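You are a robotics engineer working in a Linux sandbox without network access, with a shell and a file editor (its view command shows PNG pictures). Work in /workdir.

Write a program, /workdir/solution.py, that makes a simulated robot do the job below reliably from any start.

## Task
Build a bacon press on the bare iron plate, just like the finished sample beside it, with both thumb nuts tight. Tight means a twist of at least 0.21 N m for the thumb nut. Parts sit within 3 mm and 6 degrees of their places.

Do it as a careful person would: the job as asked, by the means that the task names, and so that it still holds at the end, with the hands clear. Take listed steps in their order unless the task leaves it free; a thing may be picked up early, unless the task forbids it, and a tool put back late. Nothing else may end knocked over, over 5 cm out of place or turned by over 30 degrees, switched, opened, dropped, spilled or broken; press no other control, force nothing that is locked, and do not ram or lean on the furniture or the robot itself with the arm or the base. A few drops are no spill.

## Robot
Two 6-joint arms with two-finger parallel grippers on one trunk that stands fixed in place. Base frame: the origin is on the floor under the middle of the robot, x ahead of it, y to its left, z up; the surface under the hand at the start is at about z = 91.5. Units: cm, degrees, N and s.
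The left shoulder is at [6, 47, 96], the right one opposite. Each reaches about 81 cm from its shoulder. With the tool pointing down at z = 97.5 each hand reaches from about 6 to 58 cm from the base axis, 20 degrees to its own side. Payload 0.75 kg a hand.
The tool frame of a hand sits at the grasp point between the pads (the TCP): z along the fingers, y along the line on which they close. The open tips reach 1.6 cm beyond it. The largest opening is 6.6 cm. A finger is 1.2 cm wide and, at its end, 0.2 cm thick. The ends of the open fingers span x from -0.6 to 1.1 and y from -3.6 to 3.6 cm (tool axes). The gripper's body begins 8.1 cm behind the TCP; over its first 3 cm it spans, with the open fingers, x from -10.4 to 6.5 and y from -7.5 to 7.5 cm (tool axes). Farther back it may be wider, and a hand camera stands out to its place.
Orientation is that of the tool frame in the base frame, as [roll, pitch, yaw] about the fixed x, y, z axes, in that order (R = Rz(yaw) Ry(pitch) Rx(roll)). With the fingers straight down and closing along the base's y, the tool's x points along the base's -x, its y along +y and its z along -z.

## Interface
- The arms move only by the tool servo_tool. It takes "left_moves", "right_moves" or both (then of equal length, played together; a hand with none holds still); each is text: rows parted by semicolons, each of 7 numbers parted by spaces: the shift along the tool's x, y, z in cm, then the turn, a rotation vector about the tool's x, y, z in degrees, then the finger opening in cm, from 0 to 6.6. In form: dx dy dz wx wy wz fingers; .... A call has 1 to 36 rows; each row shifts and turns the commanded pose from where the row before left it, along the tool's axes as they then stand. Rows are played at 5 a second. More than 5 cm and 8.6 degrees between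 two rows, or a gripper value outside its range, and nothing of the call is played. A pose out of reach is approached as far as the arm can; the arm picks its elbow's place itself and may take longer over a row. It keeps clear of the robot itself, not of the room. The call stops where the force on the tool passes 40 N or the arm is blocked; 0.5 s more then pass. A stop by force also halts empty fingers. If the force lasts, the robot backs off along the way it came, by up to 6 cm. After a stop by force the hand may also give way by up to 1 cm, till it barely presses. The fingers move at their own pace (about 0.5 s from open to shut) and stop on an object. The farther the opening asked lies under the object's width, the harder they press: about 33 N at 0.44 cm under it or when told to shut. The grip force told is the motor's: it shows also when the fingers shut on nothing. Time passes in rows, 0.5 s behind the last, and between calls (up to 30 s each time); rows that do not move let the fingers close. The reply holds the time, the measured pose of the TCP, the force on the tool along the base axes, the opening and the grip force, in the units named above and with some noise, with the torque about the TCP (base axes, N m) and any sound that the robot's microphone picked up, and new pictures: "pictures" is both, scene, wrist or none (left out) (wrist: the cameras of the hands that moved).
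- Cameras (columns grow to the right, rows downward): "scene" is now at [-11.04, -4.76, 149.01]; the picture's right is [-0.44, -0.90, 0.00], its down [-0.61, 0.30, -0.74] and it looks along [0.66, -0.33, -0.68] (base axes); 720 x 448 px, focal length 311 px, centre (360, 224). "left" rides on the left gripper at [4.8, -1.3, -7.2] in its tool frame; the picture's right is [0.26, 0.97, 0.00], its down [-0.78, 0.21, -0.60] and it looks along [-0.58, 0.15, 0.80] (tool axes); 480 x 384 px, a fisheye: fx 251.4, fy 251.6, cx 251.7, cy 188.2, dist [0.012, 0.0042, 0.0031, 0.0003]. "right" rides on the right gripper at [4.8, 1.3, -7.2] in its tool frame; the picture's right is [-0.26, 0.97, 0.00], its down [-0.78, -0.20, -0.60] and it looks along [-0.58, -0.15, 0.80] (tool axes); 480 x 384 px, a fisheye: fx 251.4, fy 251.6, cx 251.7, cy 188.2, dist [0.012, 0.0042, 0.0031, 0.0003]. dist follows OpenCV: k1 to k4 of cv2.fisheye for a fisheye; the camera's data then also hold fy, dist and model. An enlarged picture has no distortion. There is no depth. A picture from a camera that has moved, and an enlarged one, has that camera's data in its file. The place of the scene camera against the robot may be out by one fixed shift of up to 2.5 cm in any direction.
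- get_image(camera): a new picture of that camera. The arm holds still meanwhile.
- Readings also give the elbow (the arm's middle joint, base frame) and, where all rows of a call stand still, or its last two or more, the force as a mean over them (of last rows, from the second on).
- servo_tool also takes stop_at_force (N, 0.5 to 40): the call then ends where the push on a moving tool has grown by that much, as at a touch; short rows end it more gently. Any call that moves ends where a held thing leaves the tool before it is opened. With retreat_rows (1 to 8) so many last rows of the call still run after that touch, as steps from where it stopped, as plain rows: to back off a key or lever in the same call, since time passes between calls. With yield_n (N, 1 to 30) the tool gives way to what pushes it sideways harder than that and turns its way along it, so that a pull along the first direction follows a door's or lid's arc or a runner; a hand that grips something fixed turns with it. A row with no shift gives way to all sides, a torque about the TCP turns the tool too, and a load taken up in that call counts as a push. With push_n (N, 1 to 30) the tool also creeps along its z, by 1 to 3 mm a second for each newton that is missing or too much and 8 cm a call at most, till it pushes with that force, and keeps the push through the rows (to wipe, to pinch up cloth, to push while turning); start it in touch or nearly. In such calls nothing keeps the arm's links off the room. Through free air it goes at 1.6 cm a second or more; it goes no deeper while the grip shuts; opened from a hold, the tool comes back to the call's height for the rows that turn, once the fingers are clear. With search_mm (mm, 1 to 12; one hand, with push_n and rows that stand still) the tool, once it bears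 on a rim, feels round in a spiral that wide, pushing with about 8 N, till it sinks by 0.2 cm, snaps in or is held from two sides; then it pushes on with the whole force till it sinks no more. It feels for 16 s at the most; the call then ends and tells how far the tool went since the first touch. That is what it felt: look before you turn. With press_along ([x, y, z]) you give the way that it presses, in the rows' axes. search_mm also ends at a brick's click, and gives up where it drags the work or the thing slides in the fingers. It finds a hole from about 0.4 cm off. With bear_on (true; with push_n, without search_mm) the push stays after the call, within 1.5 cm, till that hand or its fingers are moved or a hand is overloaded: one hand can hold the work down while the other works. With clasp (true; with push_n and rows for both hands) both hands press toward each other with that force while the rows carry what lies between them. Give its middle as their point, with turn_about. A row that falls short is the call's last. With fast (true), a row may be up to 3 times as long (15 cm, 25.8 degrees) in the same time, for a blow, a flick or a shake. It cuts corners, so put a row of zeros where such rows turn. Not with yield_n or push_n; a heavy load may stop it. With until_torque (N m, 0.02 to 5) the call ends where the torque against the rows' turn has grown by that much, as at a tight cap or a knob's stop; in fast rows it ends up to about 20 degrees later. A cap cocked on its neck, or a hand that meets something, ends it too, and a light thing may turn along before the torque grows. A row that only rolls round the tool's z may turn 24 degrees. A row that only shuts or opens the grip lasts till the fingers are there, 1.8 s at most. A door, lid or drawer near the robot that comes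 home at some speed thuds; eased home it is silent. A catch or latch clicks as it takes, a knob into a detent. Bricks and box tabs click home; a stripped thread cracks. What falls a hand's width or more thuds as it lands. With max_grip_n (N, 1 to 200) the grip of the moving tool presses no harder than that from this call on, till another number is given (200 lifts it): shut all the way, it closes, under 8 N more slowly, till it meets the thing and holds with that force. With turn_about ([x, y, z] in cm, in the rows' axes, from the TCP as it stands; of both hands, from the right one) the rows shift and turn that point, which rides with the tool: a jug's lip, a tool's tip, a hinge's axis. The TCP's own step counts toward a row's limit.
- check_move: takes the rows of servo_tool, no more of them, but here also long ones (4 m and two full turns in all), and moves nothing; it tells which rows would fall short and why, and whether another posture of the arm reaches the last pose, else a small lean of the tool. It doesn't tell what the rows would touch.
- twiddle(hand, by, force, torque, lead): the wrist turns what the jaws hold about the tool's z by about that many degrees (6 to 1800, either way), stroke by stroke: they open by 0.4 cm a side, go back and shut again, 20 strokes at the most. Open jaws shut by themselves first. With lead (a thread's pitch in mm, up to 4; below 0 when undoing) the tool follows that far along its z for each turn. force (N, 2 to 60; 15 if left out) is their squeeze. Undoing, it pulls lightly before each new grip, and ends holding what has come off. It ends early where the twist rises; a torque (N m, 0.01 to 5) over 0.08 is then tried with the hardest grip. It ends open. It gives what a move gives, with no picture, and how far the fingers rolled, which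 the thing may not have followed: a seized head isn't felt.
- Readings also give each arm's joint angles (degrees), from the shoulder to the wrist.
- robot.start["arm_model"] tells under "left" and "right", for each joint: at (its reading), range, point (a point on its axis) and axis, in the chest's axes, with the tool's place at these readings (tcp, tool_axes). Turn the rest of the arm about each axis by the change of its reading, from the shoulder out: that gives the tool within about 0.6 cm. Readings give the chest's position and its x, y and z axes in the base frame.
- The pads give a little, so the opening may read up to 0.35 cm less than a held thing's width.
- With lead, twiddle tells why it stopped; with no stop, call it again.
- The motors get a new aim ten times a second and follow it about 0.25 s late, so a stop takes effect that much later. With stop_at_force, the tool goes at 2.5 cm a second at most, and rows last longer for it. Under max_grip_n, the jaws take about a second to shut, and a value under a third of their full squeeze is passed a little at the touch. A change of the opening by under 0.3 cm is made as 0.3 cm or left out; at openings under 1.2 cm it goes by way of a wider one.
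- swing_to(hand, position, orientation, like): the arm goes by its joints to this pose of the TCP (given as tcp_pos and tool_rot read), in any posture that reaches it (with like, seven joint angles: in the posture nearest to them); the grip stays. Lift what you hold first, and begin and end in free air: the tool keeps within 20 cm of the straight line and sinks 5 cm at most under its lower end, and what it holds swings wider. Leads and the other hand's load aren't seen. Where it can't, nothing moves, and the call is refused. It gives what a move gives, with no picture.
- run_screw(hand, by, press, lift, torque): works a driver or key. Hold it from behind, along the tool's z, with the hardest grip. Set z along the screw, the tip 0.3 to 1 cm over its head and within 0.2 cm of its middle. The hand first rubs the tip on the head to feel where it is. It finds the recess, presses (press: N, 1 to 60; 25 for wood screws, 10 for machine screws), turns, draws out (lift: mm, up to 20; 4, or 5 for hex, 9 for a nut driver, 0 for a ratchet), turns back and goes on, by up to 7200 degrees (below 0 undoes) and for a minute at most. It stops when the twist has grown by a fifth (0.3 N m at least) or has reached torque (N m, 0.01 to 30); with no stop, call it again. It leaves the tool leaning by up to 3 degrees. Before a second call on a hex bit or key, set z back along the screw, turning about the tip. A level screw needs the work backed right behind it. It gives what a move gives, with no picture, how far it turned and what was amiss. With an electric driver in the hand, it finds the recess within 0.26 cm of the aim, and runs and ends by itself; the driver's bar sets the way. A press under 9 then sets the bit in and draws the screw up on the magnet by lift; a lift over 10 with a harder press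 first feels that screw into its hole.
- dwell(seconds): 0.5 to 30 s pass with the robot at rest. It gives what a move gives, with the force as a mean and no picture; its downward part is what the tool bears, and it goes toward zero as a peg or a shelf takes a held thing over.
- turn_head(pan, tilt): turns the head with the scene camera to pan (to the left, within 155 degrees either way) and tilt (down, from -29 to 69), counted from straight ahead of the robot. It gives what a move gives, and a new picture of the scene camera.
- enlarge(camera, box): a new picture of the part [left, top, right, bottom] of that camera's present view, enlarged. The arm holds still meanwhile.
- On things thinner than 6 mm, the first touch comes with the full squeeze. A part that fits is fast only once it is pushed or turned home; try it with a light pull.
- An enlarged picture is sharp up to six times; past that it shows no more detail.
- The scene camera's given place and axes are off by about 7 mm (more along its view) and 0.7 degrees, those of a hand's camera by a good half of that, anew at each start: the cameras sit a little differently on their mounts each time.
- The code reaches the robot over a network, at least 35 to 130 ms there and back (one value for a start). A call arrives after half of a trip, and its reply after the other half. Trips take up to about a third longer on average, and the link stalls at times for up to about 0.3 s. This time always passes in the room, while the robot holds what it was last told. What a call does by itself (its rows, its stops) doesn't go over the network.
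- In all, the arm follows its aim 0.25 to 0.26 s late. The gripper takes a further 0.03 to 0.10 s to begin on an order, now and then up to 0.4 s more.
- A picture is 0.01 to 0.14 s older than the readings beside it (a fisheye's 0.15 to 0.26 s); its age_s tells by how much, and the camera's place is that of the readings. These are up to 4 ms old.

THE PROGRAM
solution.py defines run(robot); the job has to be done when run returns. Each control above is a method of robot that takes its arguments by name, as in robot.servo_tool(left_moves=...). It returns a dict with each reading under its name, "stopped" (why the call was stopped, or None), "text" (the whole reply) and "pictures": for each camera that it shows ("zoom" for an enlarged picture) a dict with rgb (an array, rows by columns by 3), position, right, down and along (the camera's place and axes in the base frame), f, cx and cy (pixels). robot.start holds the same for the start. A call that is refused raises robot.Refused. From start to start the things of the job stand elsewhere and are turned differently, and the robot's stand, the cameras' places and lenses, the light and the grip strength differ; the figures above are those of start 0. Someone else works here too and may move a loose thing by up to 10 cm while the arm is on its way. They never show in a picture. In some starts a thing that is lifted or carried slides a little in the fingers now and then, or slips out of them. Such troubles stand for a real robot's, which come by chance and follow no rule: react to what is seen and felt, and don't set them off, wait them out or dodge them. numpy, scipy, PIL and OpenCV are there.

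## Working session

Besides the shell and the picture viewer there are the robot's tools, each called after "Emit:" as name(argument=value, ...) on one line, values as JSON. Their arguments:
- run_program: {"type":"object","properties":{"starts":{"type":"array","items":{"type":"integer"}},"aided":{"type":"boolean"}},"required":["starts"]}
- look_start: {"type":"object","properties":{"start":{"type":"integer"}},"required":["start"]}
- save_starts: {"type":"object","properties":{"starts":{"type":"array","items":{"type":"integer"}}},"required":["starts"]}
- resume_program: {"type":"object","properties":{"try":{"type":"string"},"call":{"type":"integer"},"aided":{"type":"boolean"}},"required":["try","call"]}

Start 0 reads:
clock: 0.0
left_tcp_pos: [30.1, 46.98, 119.43]
left_tool_rot: [179.9, -0.4, 180.0]
left_force: [-0.3, -0.4, 0.2]
left_ft_torque: [-0.04, -0.04, 0.0]
left_gripper_width: 6.6
left_grasp_force: 0.0
left_joint angles: [0.1, -16.5, 0.0, 81.0, -0.1, 116.0, 0.1]
left_elbow: [3.19, 47.01, 126.5]
right_tcp_pos: [27.19, -31.82, 119.79]
right_tool_rot: [-179.8, -0.4, 180.0]
right_force: [-0.2, 0.0, 0.2]
right_ft_torque: [0.04, -0.02, 0.0]
right_gripper_width: 6.6
right_grasp_force: 0.0
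right_joint angles: [35.6, -12.6, 0.0, 76.5, 0.1, 116.6, 35.6]
right_elbow: [5.4, -47.39, 126.6]
chest position: [-0.01, -0.01, 95.99]
chest axes: [[1.0, 0.0, 0.0], [0.0, 1.0, 0.0], [0.0, 0.0, 1.0]]
head pan, tilt: [-26.2, 42.6]
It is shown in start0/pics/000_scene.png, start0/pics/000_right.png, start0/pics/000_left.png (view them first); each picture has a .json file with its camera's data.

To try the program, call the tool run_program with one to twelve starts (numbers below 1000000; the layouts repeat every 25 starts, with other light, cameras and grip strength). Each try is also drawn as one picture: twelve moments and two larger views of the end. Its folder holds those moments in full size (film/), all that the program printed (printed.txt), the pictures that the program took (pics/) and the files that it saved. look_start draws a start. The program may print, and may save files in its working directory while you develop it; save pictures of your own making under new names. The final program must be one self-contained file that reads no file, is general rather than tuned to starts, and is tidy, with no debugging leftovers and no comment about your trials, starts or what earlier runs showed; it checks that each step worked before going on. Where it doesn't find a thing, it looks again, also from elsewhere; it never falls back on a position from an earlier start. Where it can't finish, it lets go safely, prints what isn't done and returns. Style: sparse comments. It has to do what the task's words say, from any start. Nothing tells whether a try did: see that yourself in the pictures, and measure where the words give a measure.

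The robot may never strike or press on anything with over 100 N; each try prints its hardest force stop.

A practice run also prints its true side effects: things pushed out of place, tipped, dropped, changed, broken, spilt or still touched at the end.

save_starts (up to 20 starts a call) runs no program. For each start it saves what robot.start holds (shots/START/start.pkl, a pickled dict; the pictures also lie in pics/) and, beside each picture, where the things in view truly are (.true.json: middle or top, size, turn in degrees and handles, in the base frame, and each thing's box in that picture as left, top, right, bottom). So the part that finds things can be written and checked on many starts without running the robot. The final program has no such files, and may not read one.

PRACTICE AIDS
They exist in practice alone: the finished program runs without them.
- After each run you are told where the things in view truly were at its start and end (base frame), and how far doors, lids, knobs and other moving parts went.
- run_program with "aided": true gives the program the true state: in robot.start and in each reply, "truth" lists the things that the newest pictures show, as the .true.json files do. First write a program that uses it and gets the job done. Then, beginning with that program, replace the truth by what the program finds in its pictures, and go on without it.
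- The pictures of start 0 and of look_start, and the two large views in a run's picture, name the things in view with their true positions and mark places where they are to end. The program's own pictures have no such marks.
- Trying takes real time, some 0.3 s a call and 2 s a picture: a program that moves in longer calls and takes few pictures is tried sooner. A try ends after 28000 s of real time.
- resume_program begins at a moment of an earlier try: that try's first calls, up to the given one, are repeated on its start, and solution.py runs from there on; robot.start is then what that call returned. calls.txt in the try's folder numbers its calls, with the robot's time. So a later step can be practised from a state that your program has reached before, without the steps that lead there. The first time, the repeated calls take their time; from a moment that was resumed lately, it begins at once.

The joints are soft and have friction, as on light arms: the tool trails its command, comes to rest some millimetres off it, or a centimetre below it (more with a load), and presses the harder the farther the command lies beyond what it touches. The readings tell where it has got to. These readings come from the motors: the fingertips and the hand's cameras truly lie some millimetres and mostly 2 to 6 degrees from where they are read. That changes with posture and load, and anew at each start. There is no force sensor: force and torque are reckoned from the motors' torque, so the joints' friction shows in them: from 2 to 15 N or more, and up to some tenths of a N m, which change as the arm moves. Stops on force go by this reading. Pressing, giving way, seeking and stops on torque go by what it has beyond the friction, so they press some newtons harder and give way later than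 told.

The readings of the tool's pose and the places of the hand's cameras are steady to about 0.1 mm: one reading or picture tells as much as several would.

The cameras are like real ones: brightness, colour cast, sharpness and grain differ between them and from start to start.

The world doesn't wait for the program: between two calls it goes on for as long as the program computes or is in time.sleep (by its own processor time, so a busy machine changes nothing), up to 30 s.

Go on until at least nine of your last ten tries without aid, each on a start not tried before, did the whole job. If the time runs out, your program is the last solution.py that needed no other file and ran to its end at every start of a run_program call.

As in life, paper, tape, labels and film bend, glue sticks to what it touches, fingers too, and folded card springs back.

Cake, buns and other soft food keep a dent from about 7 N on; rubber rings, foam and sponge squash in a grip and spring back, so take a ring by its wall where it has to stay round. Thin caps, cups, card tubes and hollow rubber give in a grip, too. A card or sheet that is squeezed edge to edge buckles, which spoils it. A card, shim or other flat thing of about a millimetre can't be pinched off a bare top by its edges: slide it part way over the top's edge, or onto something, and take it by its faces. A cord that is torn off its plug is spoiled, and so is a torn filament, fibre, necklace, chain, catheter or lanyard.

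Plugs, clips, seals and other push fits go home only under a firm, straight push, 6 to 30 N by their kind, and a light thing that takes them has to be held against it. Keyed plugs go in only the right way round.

```bash
cd /workdir; ls -laR . | head -50; cat start0/pics/*.json; nproc; free -g; python3 -c "import sys, cv2, numpy, scipy; print(sys.version, cv2.__version__, numpy.__version__, scipy.__version__)"
```

```text
.:
total 16
drwxr-xr-x  4 agent agent 4096 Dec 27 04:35 .
drwxr-xr-x 22 root  root  4096 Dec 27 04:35 ..
drwxr-xr-x  2 agent agent 4096 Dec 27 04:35 pics
drwxr-xr-x  3 agent agent 4096 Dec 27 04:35 start0

./pics:
total 8
drwxr-xr-x 2 agent agent 4096 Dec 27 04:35 .
drwxr-xr-x 4 agent agent 4096 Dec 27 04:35 ..

./start0:
total 12
drwxr-xr-x 3 agent agent 4096 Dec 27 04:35 .
drwxr-xr-x 4 agent agent 4096 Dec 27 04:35 ..
drwxr-xr-x 2 agent agent 4096 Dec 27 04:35 pics

./start0/pics:
total 920
drwxr-xr-x 2 agent agent   4096 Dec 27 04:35 .
drwxr-xr-x 3 agent agent   4096 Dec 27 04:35 ..
-rw-r--r-- 1 agent agent    270 Jan  1  1970 000_left.json
-rw-r--r-- 1 agent agent 237520 Jan  1  1970 000_left.png
-rw-r--r-- 1 agent agent    272 Jan  1  1970 000_right.json
-rw-r--r-- 1 agent agent 224110 Jan  1  1970 000_right.png
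-rw-r--r-- 1 agent agent    198 Jan  1  1970 000_scene.json
-rw-r--r-- 1 agent agent 457604 Jan  1  1970 000_scene.png
{"position": [25.25, 45.67, 126.68], "right": [-0.2557, 0.9668, 0.0037], "down": [0.7799, 0.2041, 0.5916], "along": [0.5712, 0.1542, -0.8063], "f": 251.4, "cx": 251.7, "cy": 188.2, "fy": 251.6, "dist": [0.012, 0.0042, 0.0031, 0.0003], "model": "fisheye", "age_s": 0.227}{"position": [22.29, -30.43, 127.11], "right": [0.2566, 0.9665, -0.0049], "down": [0.7795, -0.204, 0.5923], "along": [0.5715, -0.1558, -0.8057], "f": 251.4, "cx": 251.7, "cy": 188.2, "fy": 251.6, "dist": [0.012, 0.0042, 0.0031, 0.0003], "model": "fisheye", "age_s": 0.232}{"position": [-11.04, -4.76, 149.01], "right": [-0.4423, -0.8969, 0.0], "down": [-0.6066, 0.2991, -0.7365], "along": [0.6606, -0.3257, -0.6764], "f": 311.0, "cx": 360.0, "cy": 224.0, "age_s": 0.037}2
               total        used        free      shared  buff/cache   available
Mem:               3           0           3           0           0           3
Swap:              0           0           0
3.13.15 (main, Aug  5 2026, 12:25:43) [GCC 15.3.0] 4.12.0 2.3.5 1.16.1
```

View /workdir/start0/pics/000_scene.png

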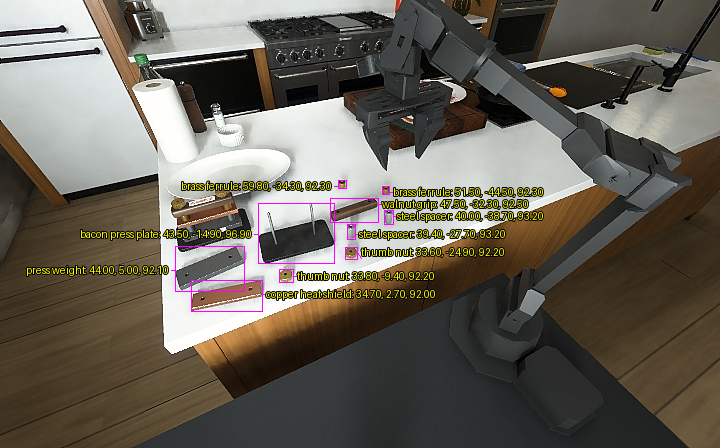

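View /workdir/start0/pics/000_right.png

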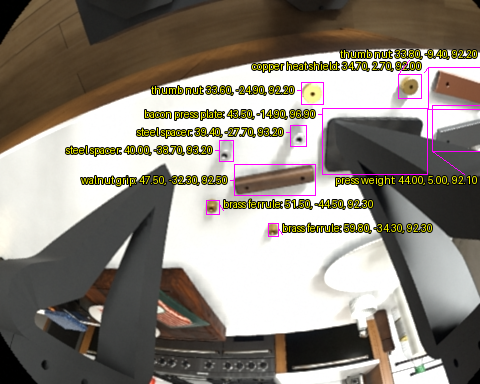

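View /workdir/start0/pics/000_left.png

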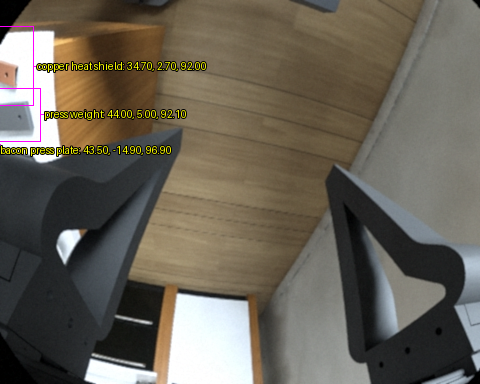

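Emit:
save_starts(starts=[0,1,2,3,4,5,6,7,8,9,10,11,12])

```text
shots/0: start.pkl, pics/000_scene.true.json, pics/000_right.true.json, pics/000_left.true.json
shots/1: start.pkl, pics/000_scene.true.json, pics/000_right.true.json, pics/000_left.true.json
shots/2: start.pkl, pics/000_scene.true.json, pics/000_right.true.json, pics/000_left.true.json
shots/3: start.pkl, pics/000_scene.true.json, pics/000_right.true.json, pics/000_left.true.json
shots/4: start.pkl, pics/000_scene.true.json, pics/000_right.true.json, pics/000_left.true.json
shots/5: start.pkl, pics/000_scene.true.json, pics/000_right.true.json, pics/000_left.true.json
shots/6: start.pkl, pics/000_scene.true.json, pics/000_right.true.json, pics/000_left.true.json
shots/7: start.pkl, pics/000_scene.true.json, pics/000_right.true.json, pics/000_left.true.json
shots/8: start.pkl, pics/000_scene.true.json, pics/000_right.true.json, pics/000_left.true.json
shots/9: start.pkl, pics/000_scene.true.json, pics/000_right.true.json, pics/000_left.true.json
shots/10: start.pkl, pics/000_scene.true.json, pics/000_right.true.json, pics/000_left.true.json
shots/11: start.pkl, pics/000_scene.true.json, pics/000_right.true.json, pics/000_left.true.json
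shots/12: start.pkl, pics/000_scene.true.json, pics/000_right.true.json, pics/000_left.true.json
```

Emit:
look_start(start=1)

```text
clock: 0.0
left_tcp_pos: [30.06, 46.99, 117.03]
left_tool_rot: [-180.0, -0.4, 179.9]
left_force: [0.1, 0.5, -0.6]
left_ft_torque: [0.02, 0.01, -0.02]
left_gripper_width: 6.6
left_grasp_force: 0.2
left_joint angles: [0.0, -18.4, 0.0, 87.7, 0.0, 111.2, -0.2]
left_elbow: [2.19, 47.0, 126.3]
right_tcp_pos: [27.97, -21.75, 117.5]
right_tool_rot: [-179.5, -0.4, -179.9]
right_force: [0.6, -0.1, -0.1]
right_ft_torque: [0.01, 0.0, -0.02]
right_gripper_width: 6.6
right_grasp_force: 0.0
right_joint angles: [49.0, 0.1, 0.0, 67.4, 0.0, 113.1, 48.8]
right_elbow: [9.9, -42.5, 125.99]
chest position: [-0.02, 0.0, 96.0]
chest axes: [[1.0, -0.0002, 0.0], [0.0002, 1.0, 0.0], [0.0, 0.0, 1.0]]
head pan, tilt: [-26.5, 46.1]
pictures: runs/002_start1/pics/000_scene.png, runs/002_start1/pics/000_right.png, runs/002_start1/pics/000_left.png
```

```bash
cd /workdir; cat shots/0/pics/000_scene.true.json; echo; python3 -c "
import pickle
s=pickle.load(open('shots/0/start.pkl','rb'))
for k,v in s.items():
    if k=='pictures':
        for c,p in v.items(): print(c,{a:(b if a!='rgb' else b.shape) for a,b in p.items()})
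    else: print(k,repr(v))
"; ls shots/0/pics
```

```text
{"time_s": 0.0, "things": [{"name": "bacon press plate", "centre": [43.5, -14.9, 96.9], "size": [17.0, 9.5, 10.9], "yaw": -96.0, "tilt": 0, "foot_top_z": [91.5, 102.4], "box": [258, 203, 334, 263]}, {"name": "press weight", "centre": [44.0, 5.0, 92.1], "size": [13.5, 5.2, 1.2], "yaw": -83.0, "tilt": 0, "foot_top_z": [91.5, 92.7], "box": [175, 246, 244, 291]}, {"name": "copper heat shield", "centre": [34.7, 2.7, 92.0], "size": [13.5, 3.6, 1.0], "yaw": -102.0, "tilt": 0, "foot_top_z": [91.5, 92.5], "box": [191, 280, 262, 311]}, {"name": "walnut grip", "centre": [47.5, -32.3, 92.5], "size": [13.5, 2.8, 2.0], "yaw": -88.0, "tilt": 0, "foot_top_z": [91.5, 93.5], "box": [330, 198, 378, 222]}, {"name": "steel spacer", "centre": [40.0, -38.7, 93.2], "size": [1.9, 1.9, 3.4], "yaw": 83.0, "tilt": 0, "foot_top_z": [91.5, 94.9], "box": [384, 210, 393, 224]}, {"name": "brass ferrule", "centre": [51.5, -44.5, 92.3], "size": [2.2, 2.0, 1.6], "yaw": -129.0, "tilt": 0, "foot_top_z": [91.5, 93.1], "box": [382, 186, 389, 194]}, {"name": "steel spacer", "centre": [39.4, -27.7, 93.2], "size": [1.9, 1.9, 3.4], "yaw": -180.0, "tilt": 0, "foot_top_z": [91.5, 94.9], "box": [347, 224, 355, 239]}, {"name": "brass ferrule", "centre": [59.8, -34.3, 92.3], "size": [2.2, 2.0, 1.6], "yaw": 13.0, "tilt": 0, "foot_top_z": [91.5, 93.1], "box": [338, 180, 346, 188]}, {"name": "thumb nut", "centre": [33.8, -9.4, 92.2], "size": [2.8, 2.8, 1.5], "yaw": -110.0, "tilt": 0, "foot_top_z": [91.5, 93.0], "box": [279, 269, 293, 282]}, {"name": "thumb nut", "centre": [33.6, -24.9, 92.2], "size": [2.8, 2.8, 1.5], "yaw": -91.0, "tilt": 0, "foot_top_z": [91.5, 93.0], "box": [345, 247, 357, 259]}]}
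stopped None
text 'clock: 0.0\nleft_tcp_pos: [30.1, 46.98, 119.43]\nleft_tool_rot: [179.9, -0.4, 180.0]\nleft_force: [-0.3, -0.4, 0.2]\nleft_ft_torque: [-0.04, -0.04, 0.0]\nleft_gripper_width: 6.6\nleft_grasp_force: 0.0\nleft_joint angles: [0.1, -16.5, 0.0, 81.0, -0.1, 116.0, 0.1]\nleft_elbow: [3.19, 47.01, 126.5]\nright_tcp_pos: [27.19, -31.82, 119.79]\nright_tool_rot: [-179.8, -0.4, 180.0]\nright_force: [-0.2, 0.0, 0.2]\nright_ft_torque: [0.04, -0.02, 0.0]\nright_gripper_width: 6.6\nright_grasp_force: 0.0\nright_joint angles: [35.6, -12.6, 0.0, 76.5, 0.1, 116.6, 35.6]\nright_elbow: [5.4, -47.39, 126.6]\nchest position: [-0.01, -0.01, 95.99]\nchest axes: [[1.0, 0.0, 0.0], [0.0, 1.0, 0.0], [0.0, 0.0, 1.0]]\nhead pan, tilt: [-26.2, 42.6]'
clock 0.0
left_tcp_pos [30.1, 46.98, 119.43]
left_tool_rot [179.9, -0.4, 180.0]
left_force [-0.3, -0.4, 0.2]
left_ft_torque [-0.04, -0.04, 0.0]
left_gripper_width 6.6
left_grasp_force 0.0
left_joint angles [0.1, -16.5, 0.0, 81.0, -0.1, 116.0, 0.1]
left_elbow [3.19, 47.01, 126.5]
right_tcp_pos [27.19, -31.82, 119.79]
right_tool_rot [-179.8, -0.4, 180.0]
right_force [-0.2, 0.0, 0.2]
right_ft_torque [0.04, -0.02, 0.0]
right_gripper_width 6.6
right_grasp_force 0.0
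right_joint angles [35.6, -12.6, 0.0, 76.5, 0.1, 116.6, 35.6]
right_elbow [5.4, -47.39, 126.6]
chest position [-0.01, -0.01, 95.99]
chest axes [[1.0, 0.0, 0.0], [0.0, 1.0, 0.0], [0.0, 0.0, 1.0]]
head pan, tilt [-26.2, 42.6]
scene {'position': array([-11.04,  -4.76, 149.01]), 'right': array([-0.4423, -0.8969,  0.    ]), 'down': array([-0.6066,  0.2991, -0.7365]), 'along': array([ 0.6606, -0.3257, -0.6764]), 'f': 311.0, 'cx': 360.0, 'cy': 224.0, 'age_s': 0.037, 'rgb': (448, 720, 3)}
right {'position': array([ 22.29, -30.43, 127.11]), 'right': array([ 0.2566,  0.9665, -0.0049]), 'down': array([ 0.7795, -0.204 ,  0.5923]), 'along': array([ 0.5715, -0.1558, -0.8057]), 'f': 251.4, 'cx': 251.7, 'cy': 188.2, 'fy': 251.6, 'dist': array([0.012 , 0.0042, 0.0031, 0.0003]), 'model': 'fisheye', 'age_s': 0.232, 'rgb': (384, 480, 3)}
left {'position': array([ 25.25,  45.67, 126.68]), 'right': array([-0.2557,  0.9668,  0.0037]), 'down': array([0.7799, 0.2041, 0.5916]), 'along': array([ 0.5712,  0.1542, -0.8063]), 'f': 251.4, 'cx': 251.7, 'cy': 188.2, 'fy': 251.6, 'dist': array([0.012 , 0.0042, 0.0031, 0.0003]), 'model': 'fisheye', 'age_s': 0.227, 'rgb': (384, 480, 3)}
arm_model {'left': {'at': [0.14, -16.51, 0.0, 80.95, -0.09, 116.04, 0.1], 'range': [[-175.0, 175.0], [-104.0, 70.0], [0.0, 0.0], [2.0, 178.0], [-175.0, 175.0], [-105.0, 126.0], [-175.0, 175.0]], 'point': [[6.0, 47.0, -4.81], [6.0, 47.0, 0.0], [6.0, 47.0, 0.0], [3.18, 47.01, 30.46], [21.23, 46.96, 39.08], [30.25, 46.94, 43.4], [30.16, 46.96, 32.92]], 'axis': [[0.0, 0.0, -1.0], [0.0024, 1.0, 0.0], [0.0, 0.0, 0.0], [0.0024, 1.0, 0.0], [-0.9022, 0.0022, -0.4314], [0.0017, 1.0, 0.0014], [0.0085, -0.0014, 1.0]], 'slides': [False, False, False, False, False, False, False], 'tcp': [30.09, 46.97, 23.42], 'tool_axes': [[-1.0, -0.0008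, 0.0077], [-0.0007, 1.0, 0.0014], [-0.0077, 0.0014, -1.0]]}, 'right': {'at': [35.59, -12.55, 0.0, 76.45, 0.1, 116.59, 35.56], 'range': [[-175.0, 175.0], [-104.0, 70.0], [0.0, 0.0], [2.0, 178.0], [-175.0, 175.0], [-105.0, 126.0], [-175.0, 175.0]], 'point': [[6.0, -47.0, -4.8], [6.0, -47.0, 0.0], [6.0, -47.0, 0.0], [5.42, -47.41, 30.58], [20.03, -36.96, 39.38], [27.33, -31.73, 43.77], [27.25, -31.77, 33.3]], 'axis': [[0.0, 0.0, 1.0], [-0.582, 0.8132, 0.0], [0.0, 0.0, 0.0], [-0.582, 0.8132, 0.0], [0.7303, 0.5226, 0.4399], [-0.5826, 0.8127, 0.0016], [-0.0079, -0.0037, -1.0]], 'slides': [False, False, False, False, False, False, False], 'tcp': [27.18, -31.81, 23.8], 'tool_axes': [[-1.0, -0.0004, 0.0071], [-0.0005, 1.0, -0.0037], [-0.0071, -0.0037, -1.0]]}}
000_left.json
000_left.png
000_left.true.json
000_right.json
000_right.png
000_right.true.json
000_scene.json
000_scene.png
000_scene.true.json
```

View /workdir/runs/002_start1/pics/000_scene.png

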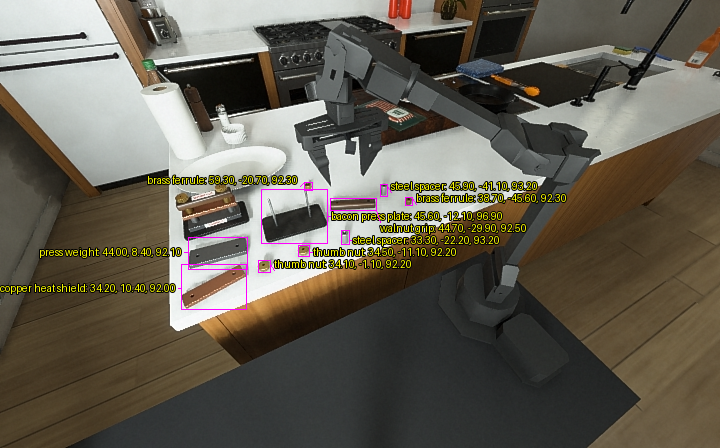

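Emit:
save_starts(starts=[13,14,15,16,17,18,19,20,21,22,23,24])

```text
shots/13: start.pkl, pics/000_scene.true.json, pics/000_right.true.json, pics/000_left.true.json
shots/14: start.pkl, pics/000_scene.true.json, pics/000_right.true.json, pics/000_left.true.json
shots/15: start.pkl, pics/000_scene.true.json, pics/000_right.true.json, pics/000_left.true.json
shots/16: start.pkl, pics/000_scene.true.json, pics/000_right.true.json, pics/000_left.true.json
shots/17: start.pkl, pics/000_scene.true.json, pics/000_right.true.json, pics/000_left.true.json
shots/18: start.pkl, pics/000_scene.true.json, pics/000_right.true.json, pics/000_left.true.json
shots/19: start.pkl, pics/000_scene.true.json, pics/000_right.true.json, pics/000_left.true.json
shots/20: start.pkl, pics/000_scene.true.json, pics/000_right.true.json, pics/000_left.true.json
shots/21: start.pkl, pics/000_scene.true.json, pics/000_right.true.json, pics/000_left.true.json
shots/22: start.pkl, pics/000_scene.true.json, pics/000_right.true.json, pics/000_left.true.json
shots/23: start.pkl, pics/000_scene.true.json, pics/000_right.true.json, pics/000_left.true.json
shots/24: start.pkl, pics/000_scene.true.json, pics/000_right.true.json, pics/000_left.true.json
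```

```bash
cd /workdir; cat > tab.py <<'E'
import json,pickle
for s in range(25):
    t=json.load(open(f'shots/{s}/pics/000_scene.true.json'))['things']
    st=pickle.load(open(f'shots/{s}/start.pkl','rb'))
    print(s, st['right_tcp_pos'], st['left_tcp_pos'], st['head pan, tilt'], st['pictures']['scene']['f'], st['pictures']['right']['f'], len(t))
    print('   ', ' | '.join(f"{x['name'].split()[-1]} {x['centre'][0]},{x['centre'][1]} {x['yaw']:.0f}"+(f" T{x['tilt']}" if x['tilt'] else '') for x in t))
import collections
c=collections.Counter()
for s in range(25):
    for x in json.load(open(f'shots/{s}/pics/000_scene.true.json'))['things']:
        c[(x['name'],tuple(x['size']),tuple(x['foot_top_z']))]+=1
for k,v in sorted(c.items()): print(k,v)
E
python3 tab.py
```

```text
0 [27.19, -31.82, 119.79] [30.1, 46.98, 119.43] [-26.2, 42.6] 311.0 251.4 10
    plate 43.5,-14.9 -96 | weight 44.0,5.0 -83 | shield 34.7,2.7 -102 | grip 47.5,-32.3 -88 | spacer 40.0,-38.7 83 | ferrule 51.5,-44.5 -129 | spacer 39.4,-27.7 -180 | ferrule 59.8,-34.3 13 | nut 33.8,-9.4 -110 | nut 33.6,-24.9 -91
1 [27.97, -21.75, 117.5] [30.06, 46.99, 117.03] [-26.5, 46.1] 270.7 251.4 10
    plate 45.6,-12.1 -94 | weight 44.0,8.4 -96 | shield 34.2,10.4 -78 | grip 44.7,-29.9 -112 | spacer 45.9,-41.1 27 | ferrule 38.7,-45.6 34 | spacer 33.3,-22.2 -97 | ferrule 59.3,-20.7 -179 | nut 34.1,-1.1 125 | nut 34.5,-11.1 -50
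2 [26.71, -11.32, 117.4] [27.08, 10.58, 117.38] [4.8, 41.4] 302.4 251.4 11
    plate 54.6,-0.7 -172 | weight 50.8,20.3 -81 | shield 42.8,18.0 91 | grip 59.1,-19.4 -96 | spacer 41.4,3.2 -69 | ferrule 51.7,-18.1 85 | spacer 46.4,-17.6 158 | ferrule 55.9,-34.3 111 | nut 38.8,-1.1 -1 | nut 40.8,-10.5 26 | press 61.5,17.5 -90
3 [26.69, -11.48, 117.44] [30.05, 46.96, 117.41] [1.1, 41.3] 364.9 251.4 10
    plate 50.0,-4.9 -180 | weight 44.4,9.6 -105 | shield 33.5,15.4 -84 | grip 48.2,-21.6 -67 | spacer 37.0,-14.2 173 | ferrule 46.1,-34.6 71 | spacer 61.1,-20.2 -150 | ferrule 33.1,-18.7 -130 | nut 37.0,3.7 -92 | nut 36.5,-1.7 -119
4 [28.66, -20.84, 117.43] [30.05, 46.98, 117.1] [-17.5, 53.1] 366.0 251.4 10
    plate 45.4,-8.0 -89 | weight 42.0,13.3 -94 | shield 34.2,11.0 -83 | grip 48.1,-29.7 -86 | spacer 58.7,-13.2 5 | ferrule 34.5,-13.7 39 | spacer 39.5,-38.9 27 | ferrule 41.9,-33.0 -61 | nut 31.4,-4.7 120 | nut 36.1,-22.0 -81
5 [25.76, -13.34, 117.44] [30.08, 47.03, 117.25] [-11.4, 55.3] 315.1 251.4 10
    plate 44.2,-2.7 -84 | weight 44.6,19.3 78 | shield 35.4,18.7 -106 | grip 43.0,-21.7 -97 | spacer 49.3,-32.8 38 | ferrule 60.9,-3.0 -157 | spacer 33.2,-14.1 -34 | ferrule 43.1,-33.0 27 | nut 35.3,3.2 174 | nut 30.0,-1.1 -101
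6 [30.22, -18.56, 117.46] [30.04, 46.99, 117.09] [-15.4, 45.1] 370.0 251.4 10
    plate 45.1,-8.3 -89 | weight 46.0,10.8 90 | shield 37.5,13.7 -114 | grip 48.9,-28.4 -76 | spacer 37.2,-31.1 -109 | ferrule 36.0,-25.7 144 | spacer 58.9,-11.5 175 | ferrule 55.8,-24.2 -39 | nut 34.1,-5.9 -125 | nut 35.9,-20.8 137
7 [26.08, -12.78, 117.47] [26.07, 12.73, 117.45] [2.2, 42.3] 314.4 251.4 11
    plate 52.5,2.3 -154 | weight 43.5,19.5 -76 | shield 32.9,27.1 79 | grip 46.4,-17.0 -125 | spacer 45.4,-26.8 40 | ferrule 35.1,2.7 -128 | spacer 31.9,-11.2 15 | ferrule 35.9,-30.2 147 | nut 29.7,17.0 -5 | nut 38.7,-4.2 32 | press 56.5,22.5 -90
8 [29.72, -19.25, 117.48] [30.05, 46.99, 117.02] [3.4, 43.0] 372.5 251.4 10
    plate 48.6,-10.6 88 | weight 47.8,8.5 -80 | shield 40.0,10.5 -88 | grip 58.0,-28.0 -92 | spacer 48.2,-36.9 -77 | ferrule 45.8,-30.7 -125 | spacer 59.2,-13.4 85 | ferrule 38.6,-17.5 -98 | nut 38.6,-9.8 -34 | nut 47.0,-23.3 95
9 [29.85, -19.06, 117.51] [30.09, 47.0, 117.16] [-19.2, 35.7] 339.0 251.4 10
    plate 49.6,-7.1 -91 | weight 51.8,15.7 -89 | shield 41.0,14.4 -96 | grip 50.8,-25.7 -108 | spacer 59.5,-12.8 -165 | ferrule 41.9,-40.3 -54 | spacer 49.7,-35.9 -157 | ferrule 41.7,-30.0 -112 | nut 38.5,1.6 111 | nut 38.9,-21.9 -35
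10 [29.59, -19.46, 117.46] [30.08, 47.02, 117.0] [-13.1, 55.2] 318.6 251.4 11
    plate 43.2,-11.1 -89 | weight 44.2,8.4 -116 | shield 34.1,9.6 -101 | grip 53.1,-21.4 -108 | spacer 34.4,-42.4 144 | ferrule 37.4,-26.5 -107 | spacer 58.2,-10.0 -113 | ferrule 44.8,-44.8 119 | nut 35.0,-3.5 -101 | nut 35.2,-8.5 -178 | press 56.5,7.5 -90
11 [28.41, -21.21, 117.5] [30.02, 46.98, 117.12] [-18.5, 40.4] 270.0 251.4 10
    plate 41.6,-10.9 -91 | weight 43.7,10.1 -88 | shield 35.4,11.0 -99 | grip 51.3,-32.8 -102 | spacer 59.2,-12.5 151 | ferrule 57.6,-34.7 -104 | spacer 56.5,-43.5 -123 | ferrule 39.2,-42.7 -169 | nut 32.3,-10.6 -55 | nut 39.5,-24.5 -68
12 [30.64, -17.81, 117.41] [27.38, 9.63, 117.38] [9.8, 54.0] 284.7 251.4 11
    plate 47.7,2.8 -79 | weight 45.8,23.2 -87 | shield 34.3,23.0 -88 | grip 40.4,-18.4 -121 | spacer 36.6,-28.0 -55 | ferrule 33.9,0.5 -79 | spacer 44.1,-29.7 117 | ferrule 48.7,-20.0 58 | nut 39.8,15.9 88 | nut 34.7,-6.0 -134 | press 56.5,22.5 -90
13 [27.23, -31.74, 117.58] [30.05, 46.99, 117.08] [-19.8, 41.7] 323.7 251.4 10
    plate 52.2,-14.0 -2 | weight 46.3,5.0 -102 | shield 35.8,2.2 -107 | grip 47.2,-33.2 -76 | spacer 33.3,-41.8 -22 | ferrule 45.4,-22.5 -130 | spacer 54.3,-27.1 156 | ferrule 34.5,-32.0 -8 | nut 39.5,-14.3 -62 | nut 40.3,-24.3 172
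14 [26.64, -11.56, 117.42] [30.09, 47.0, 117.1] [0.4, 48.0] 294.4 251.4 11
    plate 45.1,-7.0 -90 | weight 42.6,12.9 -84 | shield 33.5,16.0 -86 | grip 49.3,-24.4 -74 | spacer 38.9,-18.9 -168 | ferrule 33.7,-27.8 61 | spacer 32.7,4.5 -82 | ferrule 59.9,-19.0 -173 | nut 36.5,-6.4 -102 | nut 33.4,-15.4 -95 | press 56.5,12.5 -90
15 [30.28, -33.25, 117.54] [30.06, 47.03, 117.24] [-4.6, 52.1] 280.7 251.4 10
    plate 46.4,-12.1 -90 | weight 44.9,7.7 -92 | shield 35.5,9.2 105 | grip 59.3,-23.0 -74 | spacer 42.4,-37.7 -109 | ferrule 55.4,-7.5 61 | spacer 48.9,-41.4 -26 | ferrule 34.4,-25.0 -135 | nut 35.0,-2.3 -139 | nut 36.7,-10.7 -43
16 [30.07, -47.01, 115.86] [25.92, 12.95, 117.47] [-7.3, 47.6] 331.3 251.4 11
    plate 57.3,4.3 -176 | weight 48.3,26.1 130 | shield 37.9,27.9 86 | grip 41.5,-17.7 -118 | spacer 40.9,7.9 176 | ferrule 53.9,-5.1 7 | spacer 62.3,-17.8 -4 | ferrule 40.8,15.4 76 | nut 46.6,15.1 114 | nut 36.1,-2.3 -125 | press 61.5,22.5 -90
17 [30.06, -46.97, 115.8] [30.18, 18.53, 117.45] [12.4, 47.5] 291.5 251.4 11
    plate 45.0,4.0 -90 | weight 44.3,25.3 -93 | shield 36.4,22.8 -92 | grip 53.1,-13.5 -60 | spacer 52.9,7.4 -145 | ferrule 39.3,-22.2 -25 | spacer 38.9,-8.0 -44 | ferrule 44.5,-17.6 -117 | nut 29.6,15.5 119 | nut 34.2,5.0 32 | press 56.5,22.5 -90
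18 [28.5, -21.1, 117.47] [30.06, 47.04, 117.35] [-20.6, 42.7] 275.8 251.4 10
    plate 52.1,-8.5 -89 | weight 50.9,17.2 77 | shield 41.0,15.2 -101 | grip 62.2,-23.3 -77 | spacer 46.7,-23.2 83 | ferrule 44.8,-37.6 -161 | spacer 39.0,-36.0 155 | ferrule 38.2,-18.5 -90 | nut 38.4,-12.6 161 | nut 38.6,-22.9 77
19 [30.68, -17.77, 117.48] [30.09, 47.0, 117.36] [-7.0, 43.3] 320.4 251.4 10
    plate 57.0,-5.3 6 | weight 49.9,18.8 -101 | shield 39.3,16.3 63 | grip 56.7,-22.6 -97 | spacer 38.8,-20.3 154 | ferrule 44.5,-21.3 -106 | spacer 39.5,-11.7 -164 | ferrule 38.2,-29.4 -130 | nut 41.0,5.2 63 | nut 39.6,-2.1 165
20 [30.96, -28.23, 120.05] [30.11, 47.03, 119.75] [-20.5, 45.4] 350.6 251.4 10
    plate 51.1,-11.8 95 | weight 44.1,9.7 112 | shield 34.2,5.1 -100 | grip 61.1,-23.1 -98 | spacer 36.4,-33.8 59 | ferrule 49.1,-40.6 -131 | spacer 44.4,-44.2 -129 | ferrule 32.4,-11.0 -87 | nut 35.9,-15.7 -82 | nut 38.4,-5.1 -8
21 [30.86, -28.31, 117.53] [30.07, 47.01, 117.18] [-7.6, 54.5] 302.9 251.4 10
    plate 46.9,-16.9 -81 | weight 46.0,5.5 -98 | shield 35.8,4.8 -98 | grip 50.3,-35.6 -118 | spacer 36.4,-19.3 161 | ferrule 39.5,-35.4 -44 | spacer 58.4,-22.7 -47 | ferrule 37.9,-30.7 -95 | nut 35.0,-12.3 -169 | nut 35.6,-25.4 -145
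22 [28.38, -21.23, 117.48] [30.05, 47.05, 117.12] [-12.2, 54.6] 305.3 251.4 10
    plate 44.4,-6.2 -82 | weight 56.3,-15.9 77 | shield 38.6,12.6 151 | grip 48.6,-26.0 -87 | spacer 55.7,-27.0 -47 | ferrule 40.7,-22.0 86 | spacer 43.2,-29.5 -144 | ferrule 44.7,-41.9 -19 | nut 34.7,1.0 -63 | nut 34.5,-21.9 -160
23 [30.52, -18.05, 117.49] [26.64, 11.64, 117.42] [-13.2, 50.5] 337.2 251.4 11
    plate 52.0,-7.1 -2 | weight 44.6,15.4 -65 | shield 35.5,19.7 -86 | grip 43.0,-24.6 -94 | spacer 53.8,-17.6 43 | ferrule 32.8,-22.4 -67 | spacer 39.4,-14.8 98 | ferrule 38.0,-34.8 28 | nut 41.1,4.7 51 | nut 38.1,-4.2 71 | press 56.5,17.5 -90
24 [28.33, -21.2, 117.52] [30.06, 47.04, 117.03] [-4.2, 45.5] 333.5 251.4 10
    plate 46.5,-7.2 -91 | weight 42.8,12.4 92 | shield 34.7,11.4 -100 | grip 58.1,-25.0 -100 | spacer 60.9,-11.4 135 | ferrule 45.2,-38.8 -178 | spacer 37.8,-29.6 -26 | ferrule 52.5,-19.8 -81 | nut 35.7,-5.0 76 | nut 40.1,-21.5 -171
('bacon press plate', (17.0, 9.5, 10.9), (91.5, 102.4)) 25
('brass ferrule', (2.2, 2.0, 1.6), (91.5, 93.1)) 50
('copper heat shield', (13.5, 3.6, 1.0), (91.5, 92.5)) 25
('finished sample press', (17.0, 9.5, 11.2), (91.5, 102.7)) 8
('press weight', (13.5, 5.2, 1.2), (91.5, 92.7)) 25
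('steel spacer', (1.9, 1.9, 3.4), (91.5, 94.9)) 50
('thumb nut', (2.8, 2.8, 1.5), (91.5, 93.0)) 50
('walnut grip', (13.5, 2.8, 2.0), (91.5, 93.5)) 25
```

```bash
cd /workdir; cat > mont.py <<'E'
import pickle,cv2,numpy as np
ims=[]
for s in range(25):
    st=pickle.load(open(f'shots/{s}/start.pkl','rb'))
    im=st['pictures']['scene']['rgb'][130:350,130:460].copy()
    cv2.putText(im,str(s),(5,15),0,0.5,(255,0,0),1)
    ims.append(im)
m=np.vstack([np.hstack(ims[i*5:i*5+5]) for i in range(5)])
cv2.imwrite('pics/m.png',m[...,::-1])
E
python3 mont.py
```

```text
(no output)
```

View /workdir/pics/m.png

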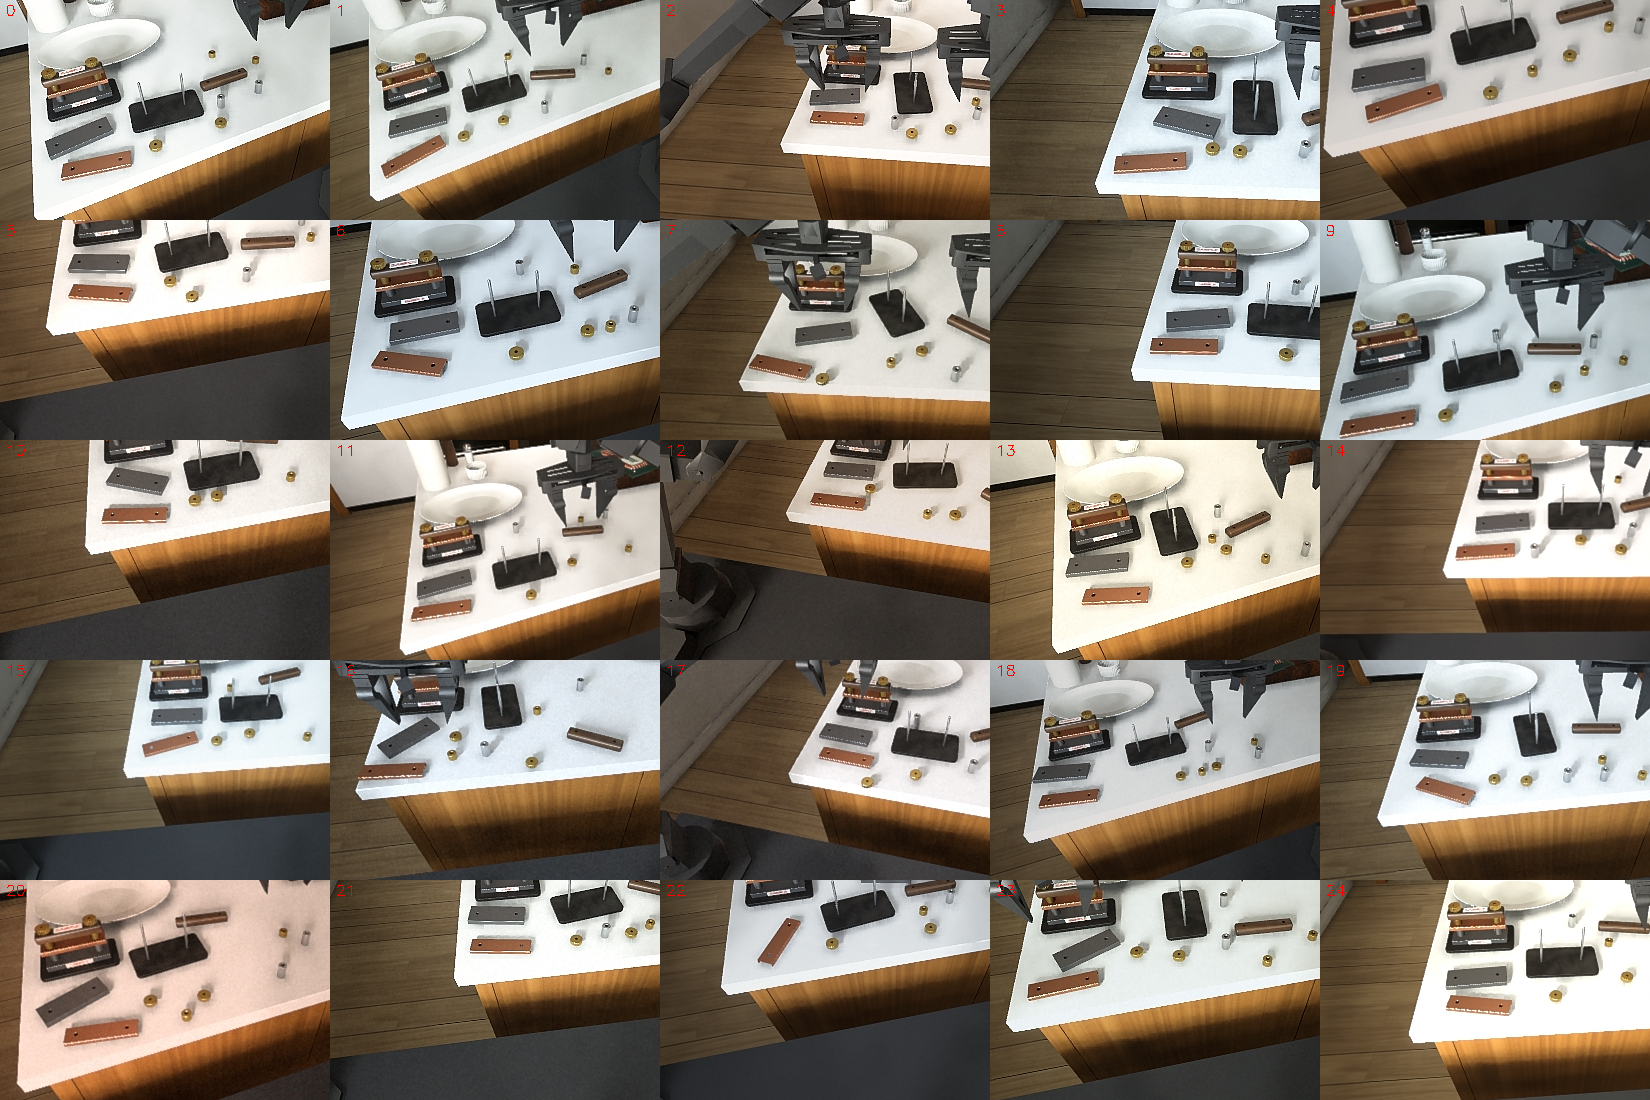

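```bash
cd /workdir; cat > solution.py <<'E'
import numpy as np, cv2, pickle
def proj(p, P):
    d=np.array(P)-p['position']
    return p['cx']+p['f']*d@p['right']/(d@p['along']), p['cy']+p['f']*d@p['down']/(d@p['along'])
def run(robot):
    s=robot.start
    p=s['pictures']['scene']
    r=robot.enlarge(camera='scene', box=[160,175,260,260])
    print(r['text']); print({k:(v if k!='rgb' else v.shape) for k,v in r['pictures']['zoom'].items()})
    print([k for k in r])
    for t in s['truth']:
        print(t)
    for b in ([245,190,345,270],[165,235,275,315],[320,175,420,265],[260,240,370,300],[140,150,440,330]):
        r=robot.enlarge(camera='scene', box=b)
        print({k:(v if k!='rgb' else v.shape) for k,v in r['pictures']['zoom'].items()})
    for b in ([280,70,380,160],[190,130,330,240],[0,0,480,384]):
        r=robot.enlarge(camera='right', box=b)
        print({k:(v if k!='rgb' else v.shape) for k,v in r['pictures']['zoom'].items()})
    print(r['text'])
    r=robot.check_move(right_moves="-20 40 0 0 0 0 6.6")
    print(r)
E
```

```text
(no output)
```

Emit:
run_program(starts=[0], aided=true)

```text
start 0: the program ran to its end; ended at 1 s after 10 calls; force stops 0; side effects: none; picture: runs/004_start0/film.png
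truly, at the start (base frame, cm): bacon press plate middle [43.5, -14.9, 96.9], turned -96.0 degrees; press weight middle [44.0, 5.0, 92.1], turned -83.0 degrees; copper heat shield middle [34.7, 2.7, 92.0], turned -102.0 degrees; walnut grip middle [47.5, -32.3, 92.5], turned -88.0 degrees; steel spacer middle [40.0, -38.7, 93.2], turned 83.0 degrees; brass ferrule middle [51.5, -44.5, 92.3], turned -129.0 degrees; steel spacer middle [39.4, -27.7, 93.2], turned -180.0 degrees; brass ferrule middle [59.8, -34.3, 92.3], turned 13.0 degrees; thumb nut middle [33.8, -9.4, 92.2], turned -110.0 degrees; thumb nut middle [33.6, -24.9, 92.2], turned -91.0 degrees
truly, at the end (base frame, cm): bacon press plate middle [43.5, -14.9, 96.9], turned -96.0 degrees; press weight middle [44.0, 5.0, 92.1], turned -83.0 degrees; copper heat shield middle [34.7, 2.7, 92.0], turned -102.0 degrees; walnut grip middle [47.5, -32.3, 92.5], turned -88.0 degrees; steel spacer middle [40.0, -38.7, 93.2], turned 83.0 degrees; brass ferrule middle [51.5, -44.5, 92.3], turned -129.0 degrees; steel spacer middle [39.4, -27.7, 93.2], turned -180.0 degrees; brass ferrule middle [59.8, -34.3, 92.3], turned 13.0 degrees; thumb nut middle [33.8, -9.4, 92.2], turned -110.0 degrees; thumb nut middle [33.6, -24.9, 92.2], turned -91.0 degrees
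668, -0.0055]), 'down': array([ 0.7794, -0.2026,  0.5929]), 'along': array([ 0.5721, -0.1558, -0.8052]), 'f': 975.2, 'cx': -110.7, 'cy': 566.7, 'age_s': 0.234, 'rgb': (480, 480, 3)}
{'position': array([ 22.27, -30.41, 127.11]), 'right': array([ 0.2555,  0.9668, -0.0056]), 'down': array([ 0.7795, -0.2026,  0.5929]), 'along': array([ 0.5721, -0.1559, -0.8052]), 'f': 824.6, 'cx': 209.9, 'cy': 251.2, 'age_s': 0.213, 'rgb': (480, 480, 3)}
{'position': array([ 22.27, -30.4 , 127.11]), 'right': array([ 0.2555,  0.9668, -0.0056]), 'down': array([ 0.7795, -0.2025,  0.5929]), 'along': array([ 0.5721, -0.1559, -0.8052]), 'f': 111.9, 'cx': 239.8, 'cy': 239.8, 'age_s': 0.216, 'rgb': (480, 480, 3)}
0.45 times; it has an f, cx and cy of its own
{'stopped': None, 'text': 'right hand would fall short: row 1 (row 1: joint 5 at its end (1 is at the shoulder); short by 29.7 cm and 0.0 degrees; no clear posture reaches the last pose from here)', 'right hand would fall short': 'row 1 (row 1: joint 5 at its end (1 is at the shoulder); short by 29.7 cm and 0.0 degrees; no clear posture reaches the last pose from here)', 'truth': [{'name': 'bacon press plate', 'centre': [43.5, -14.9, 96.9], 'size': [17.0, 9.5, 10.9], 'yaw': -96.0, 'tilt': 0, 'foot_top_z': [91.5, 102.4]}, {'name': 'press weight', 'centre': [44.0, 5.0, 92.1], 'size': [13.5, 5.2, 1.2], 'yaw': -83.0, 'tilt': 0, 'foot_top_z': [91.5, 92.7]}, {'name': 'copper heat shield', 'centre': [34.7, 2.7, 92.0], 'size': [13.5, 3.6, 1.0], 'yaw': -102.0, 'tilt': 0, 'foot_top_z': [91.5, 92.5]}, {'name': 'walnut grip', 'centre': [47.5, -32.3, 92.5], 'size': [13.5, 2.8, 2.0], 'yaw': -88.0, 'tilt': 0, 'foot_top_z': [91.5, 93.5]}, {'name': 'steel spacer', 'centre': [40.0, -38.7, 93.2], 'size': [1.9, 1.9, 3.4], 'yaw': 83.0, 'tilt': 0, 'foot_top_z': [91.5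, 94.9]}, {'name': 'brass ferrule', 'centre': [51.5, -44.5, 92.3], 'size': [2.2, 2.0, 1.6], 'yaw': -129.0, 'tilt': 0, 'foot_top_z': [91.5, 93.1]}, {'name': 'steel spacer', 'centre': [39.4, -27.7, 93.2], 'size': [1.9, 1.9, 3.4], 'yaw': -180.0, 'tilt': 0, 'foot_top_z': [91.5, 94.9]}, {'name': 'brass ferrule', 'centre': [59.8, -34.3, 92.3], 'size': [2.2, 2.0, 1.6], 'yaw': 13.0, 'tilt': 0, 'foot_top_z': [91.5, 93.1]}, {'name': 'thumb nut', 'centre': [33.8, -9.4, 92.2], 'size': [2.8, 2.8, 1.5], 'yaw': -110.0, 'tilt': 0, 'foot_top_z': [91.5, 93.0]}, {'name': 'thumb nut', 'centre': [33.6, -24.9, 92.2], 'size': [2.8, 2.8, 1.5], 'yaw': -91.0, 'tilt': 0, 'foot_top_z': [91.5, 93.0]}], 'pictures': {}}
```

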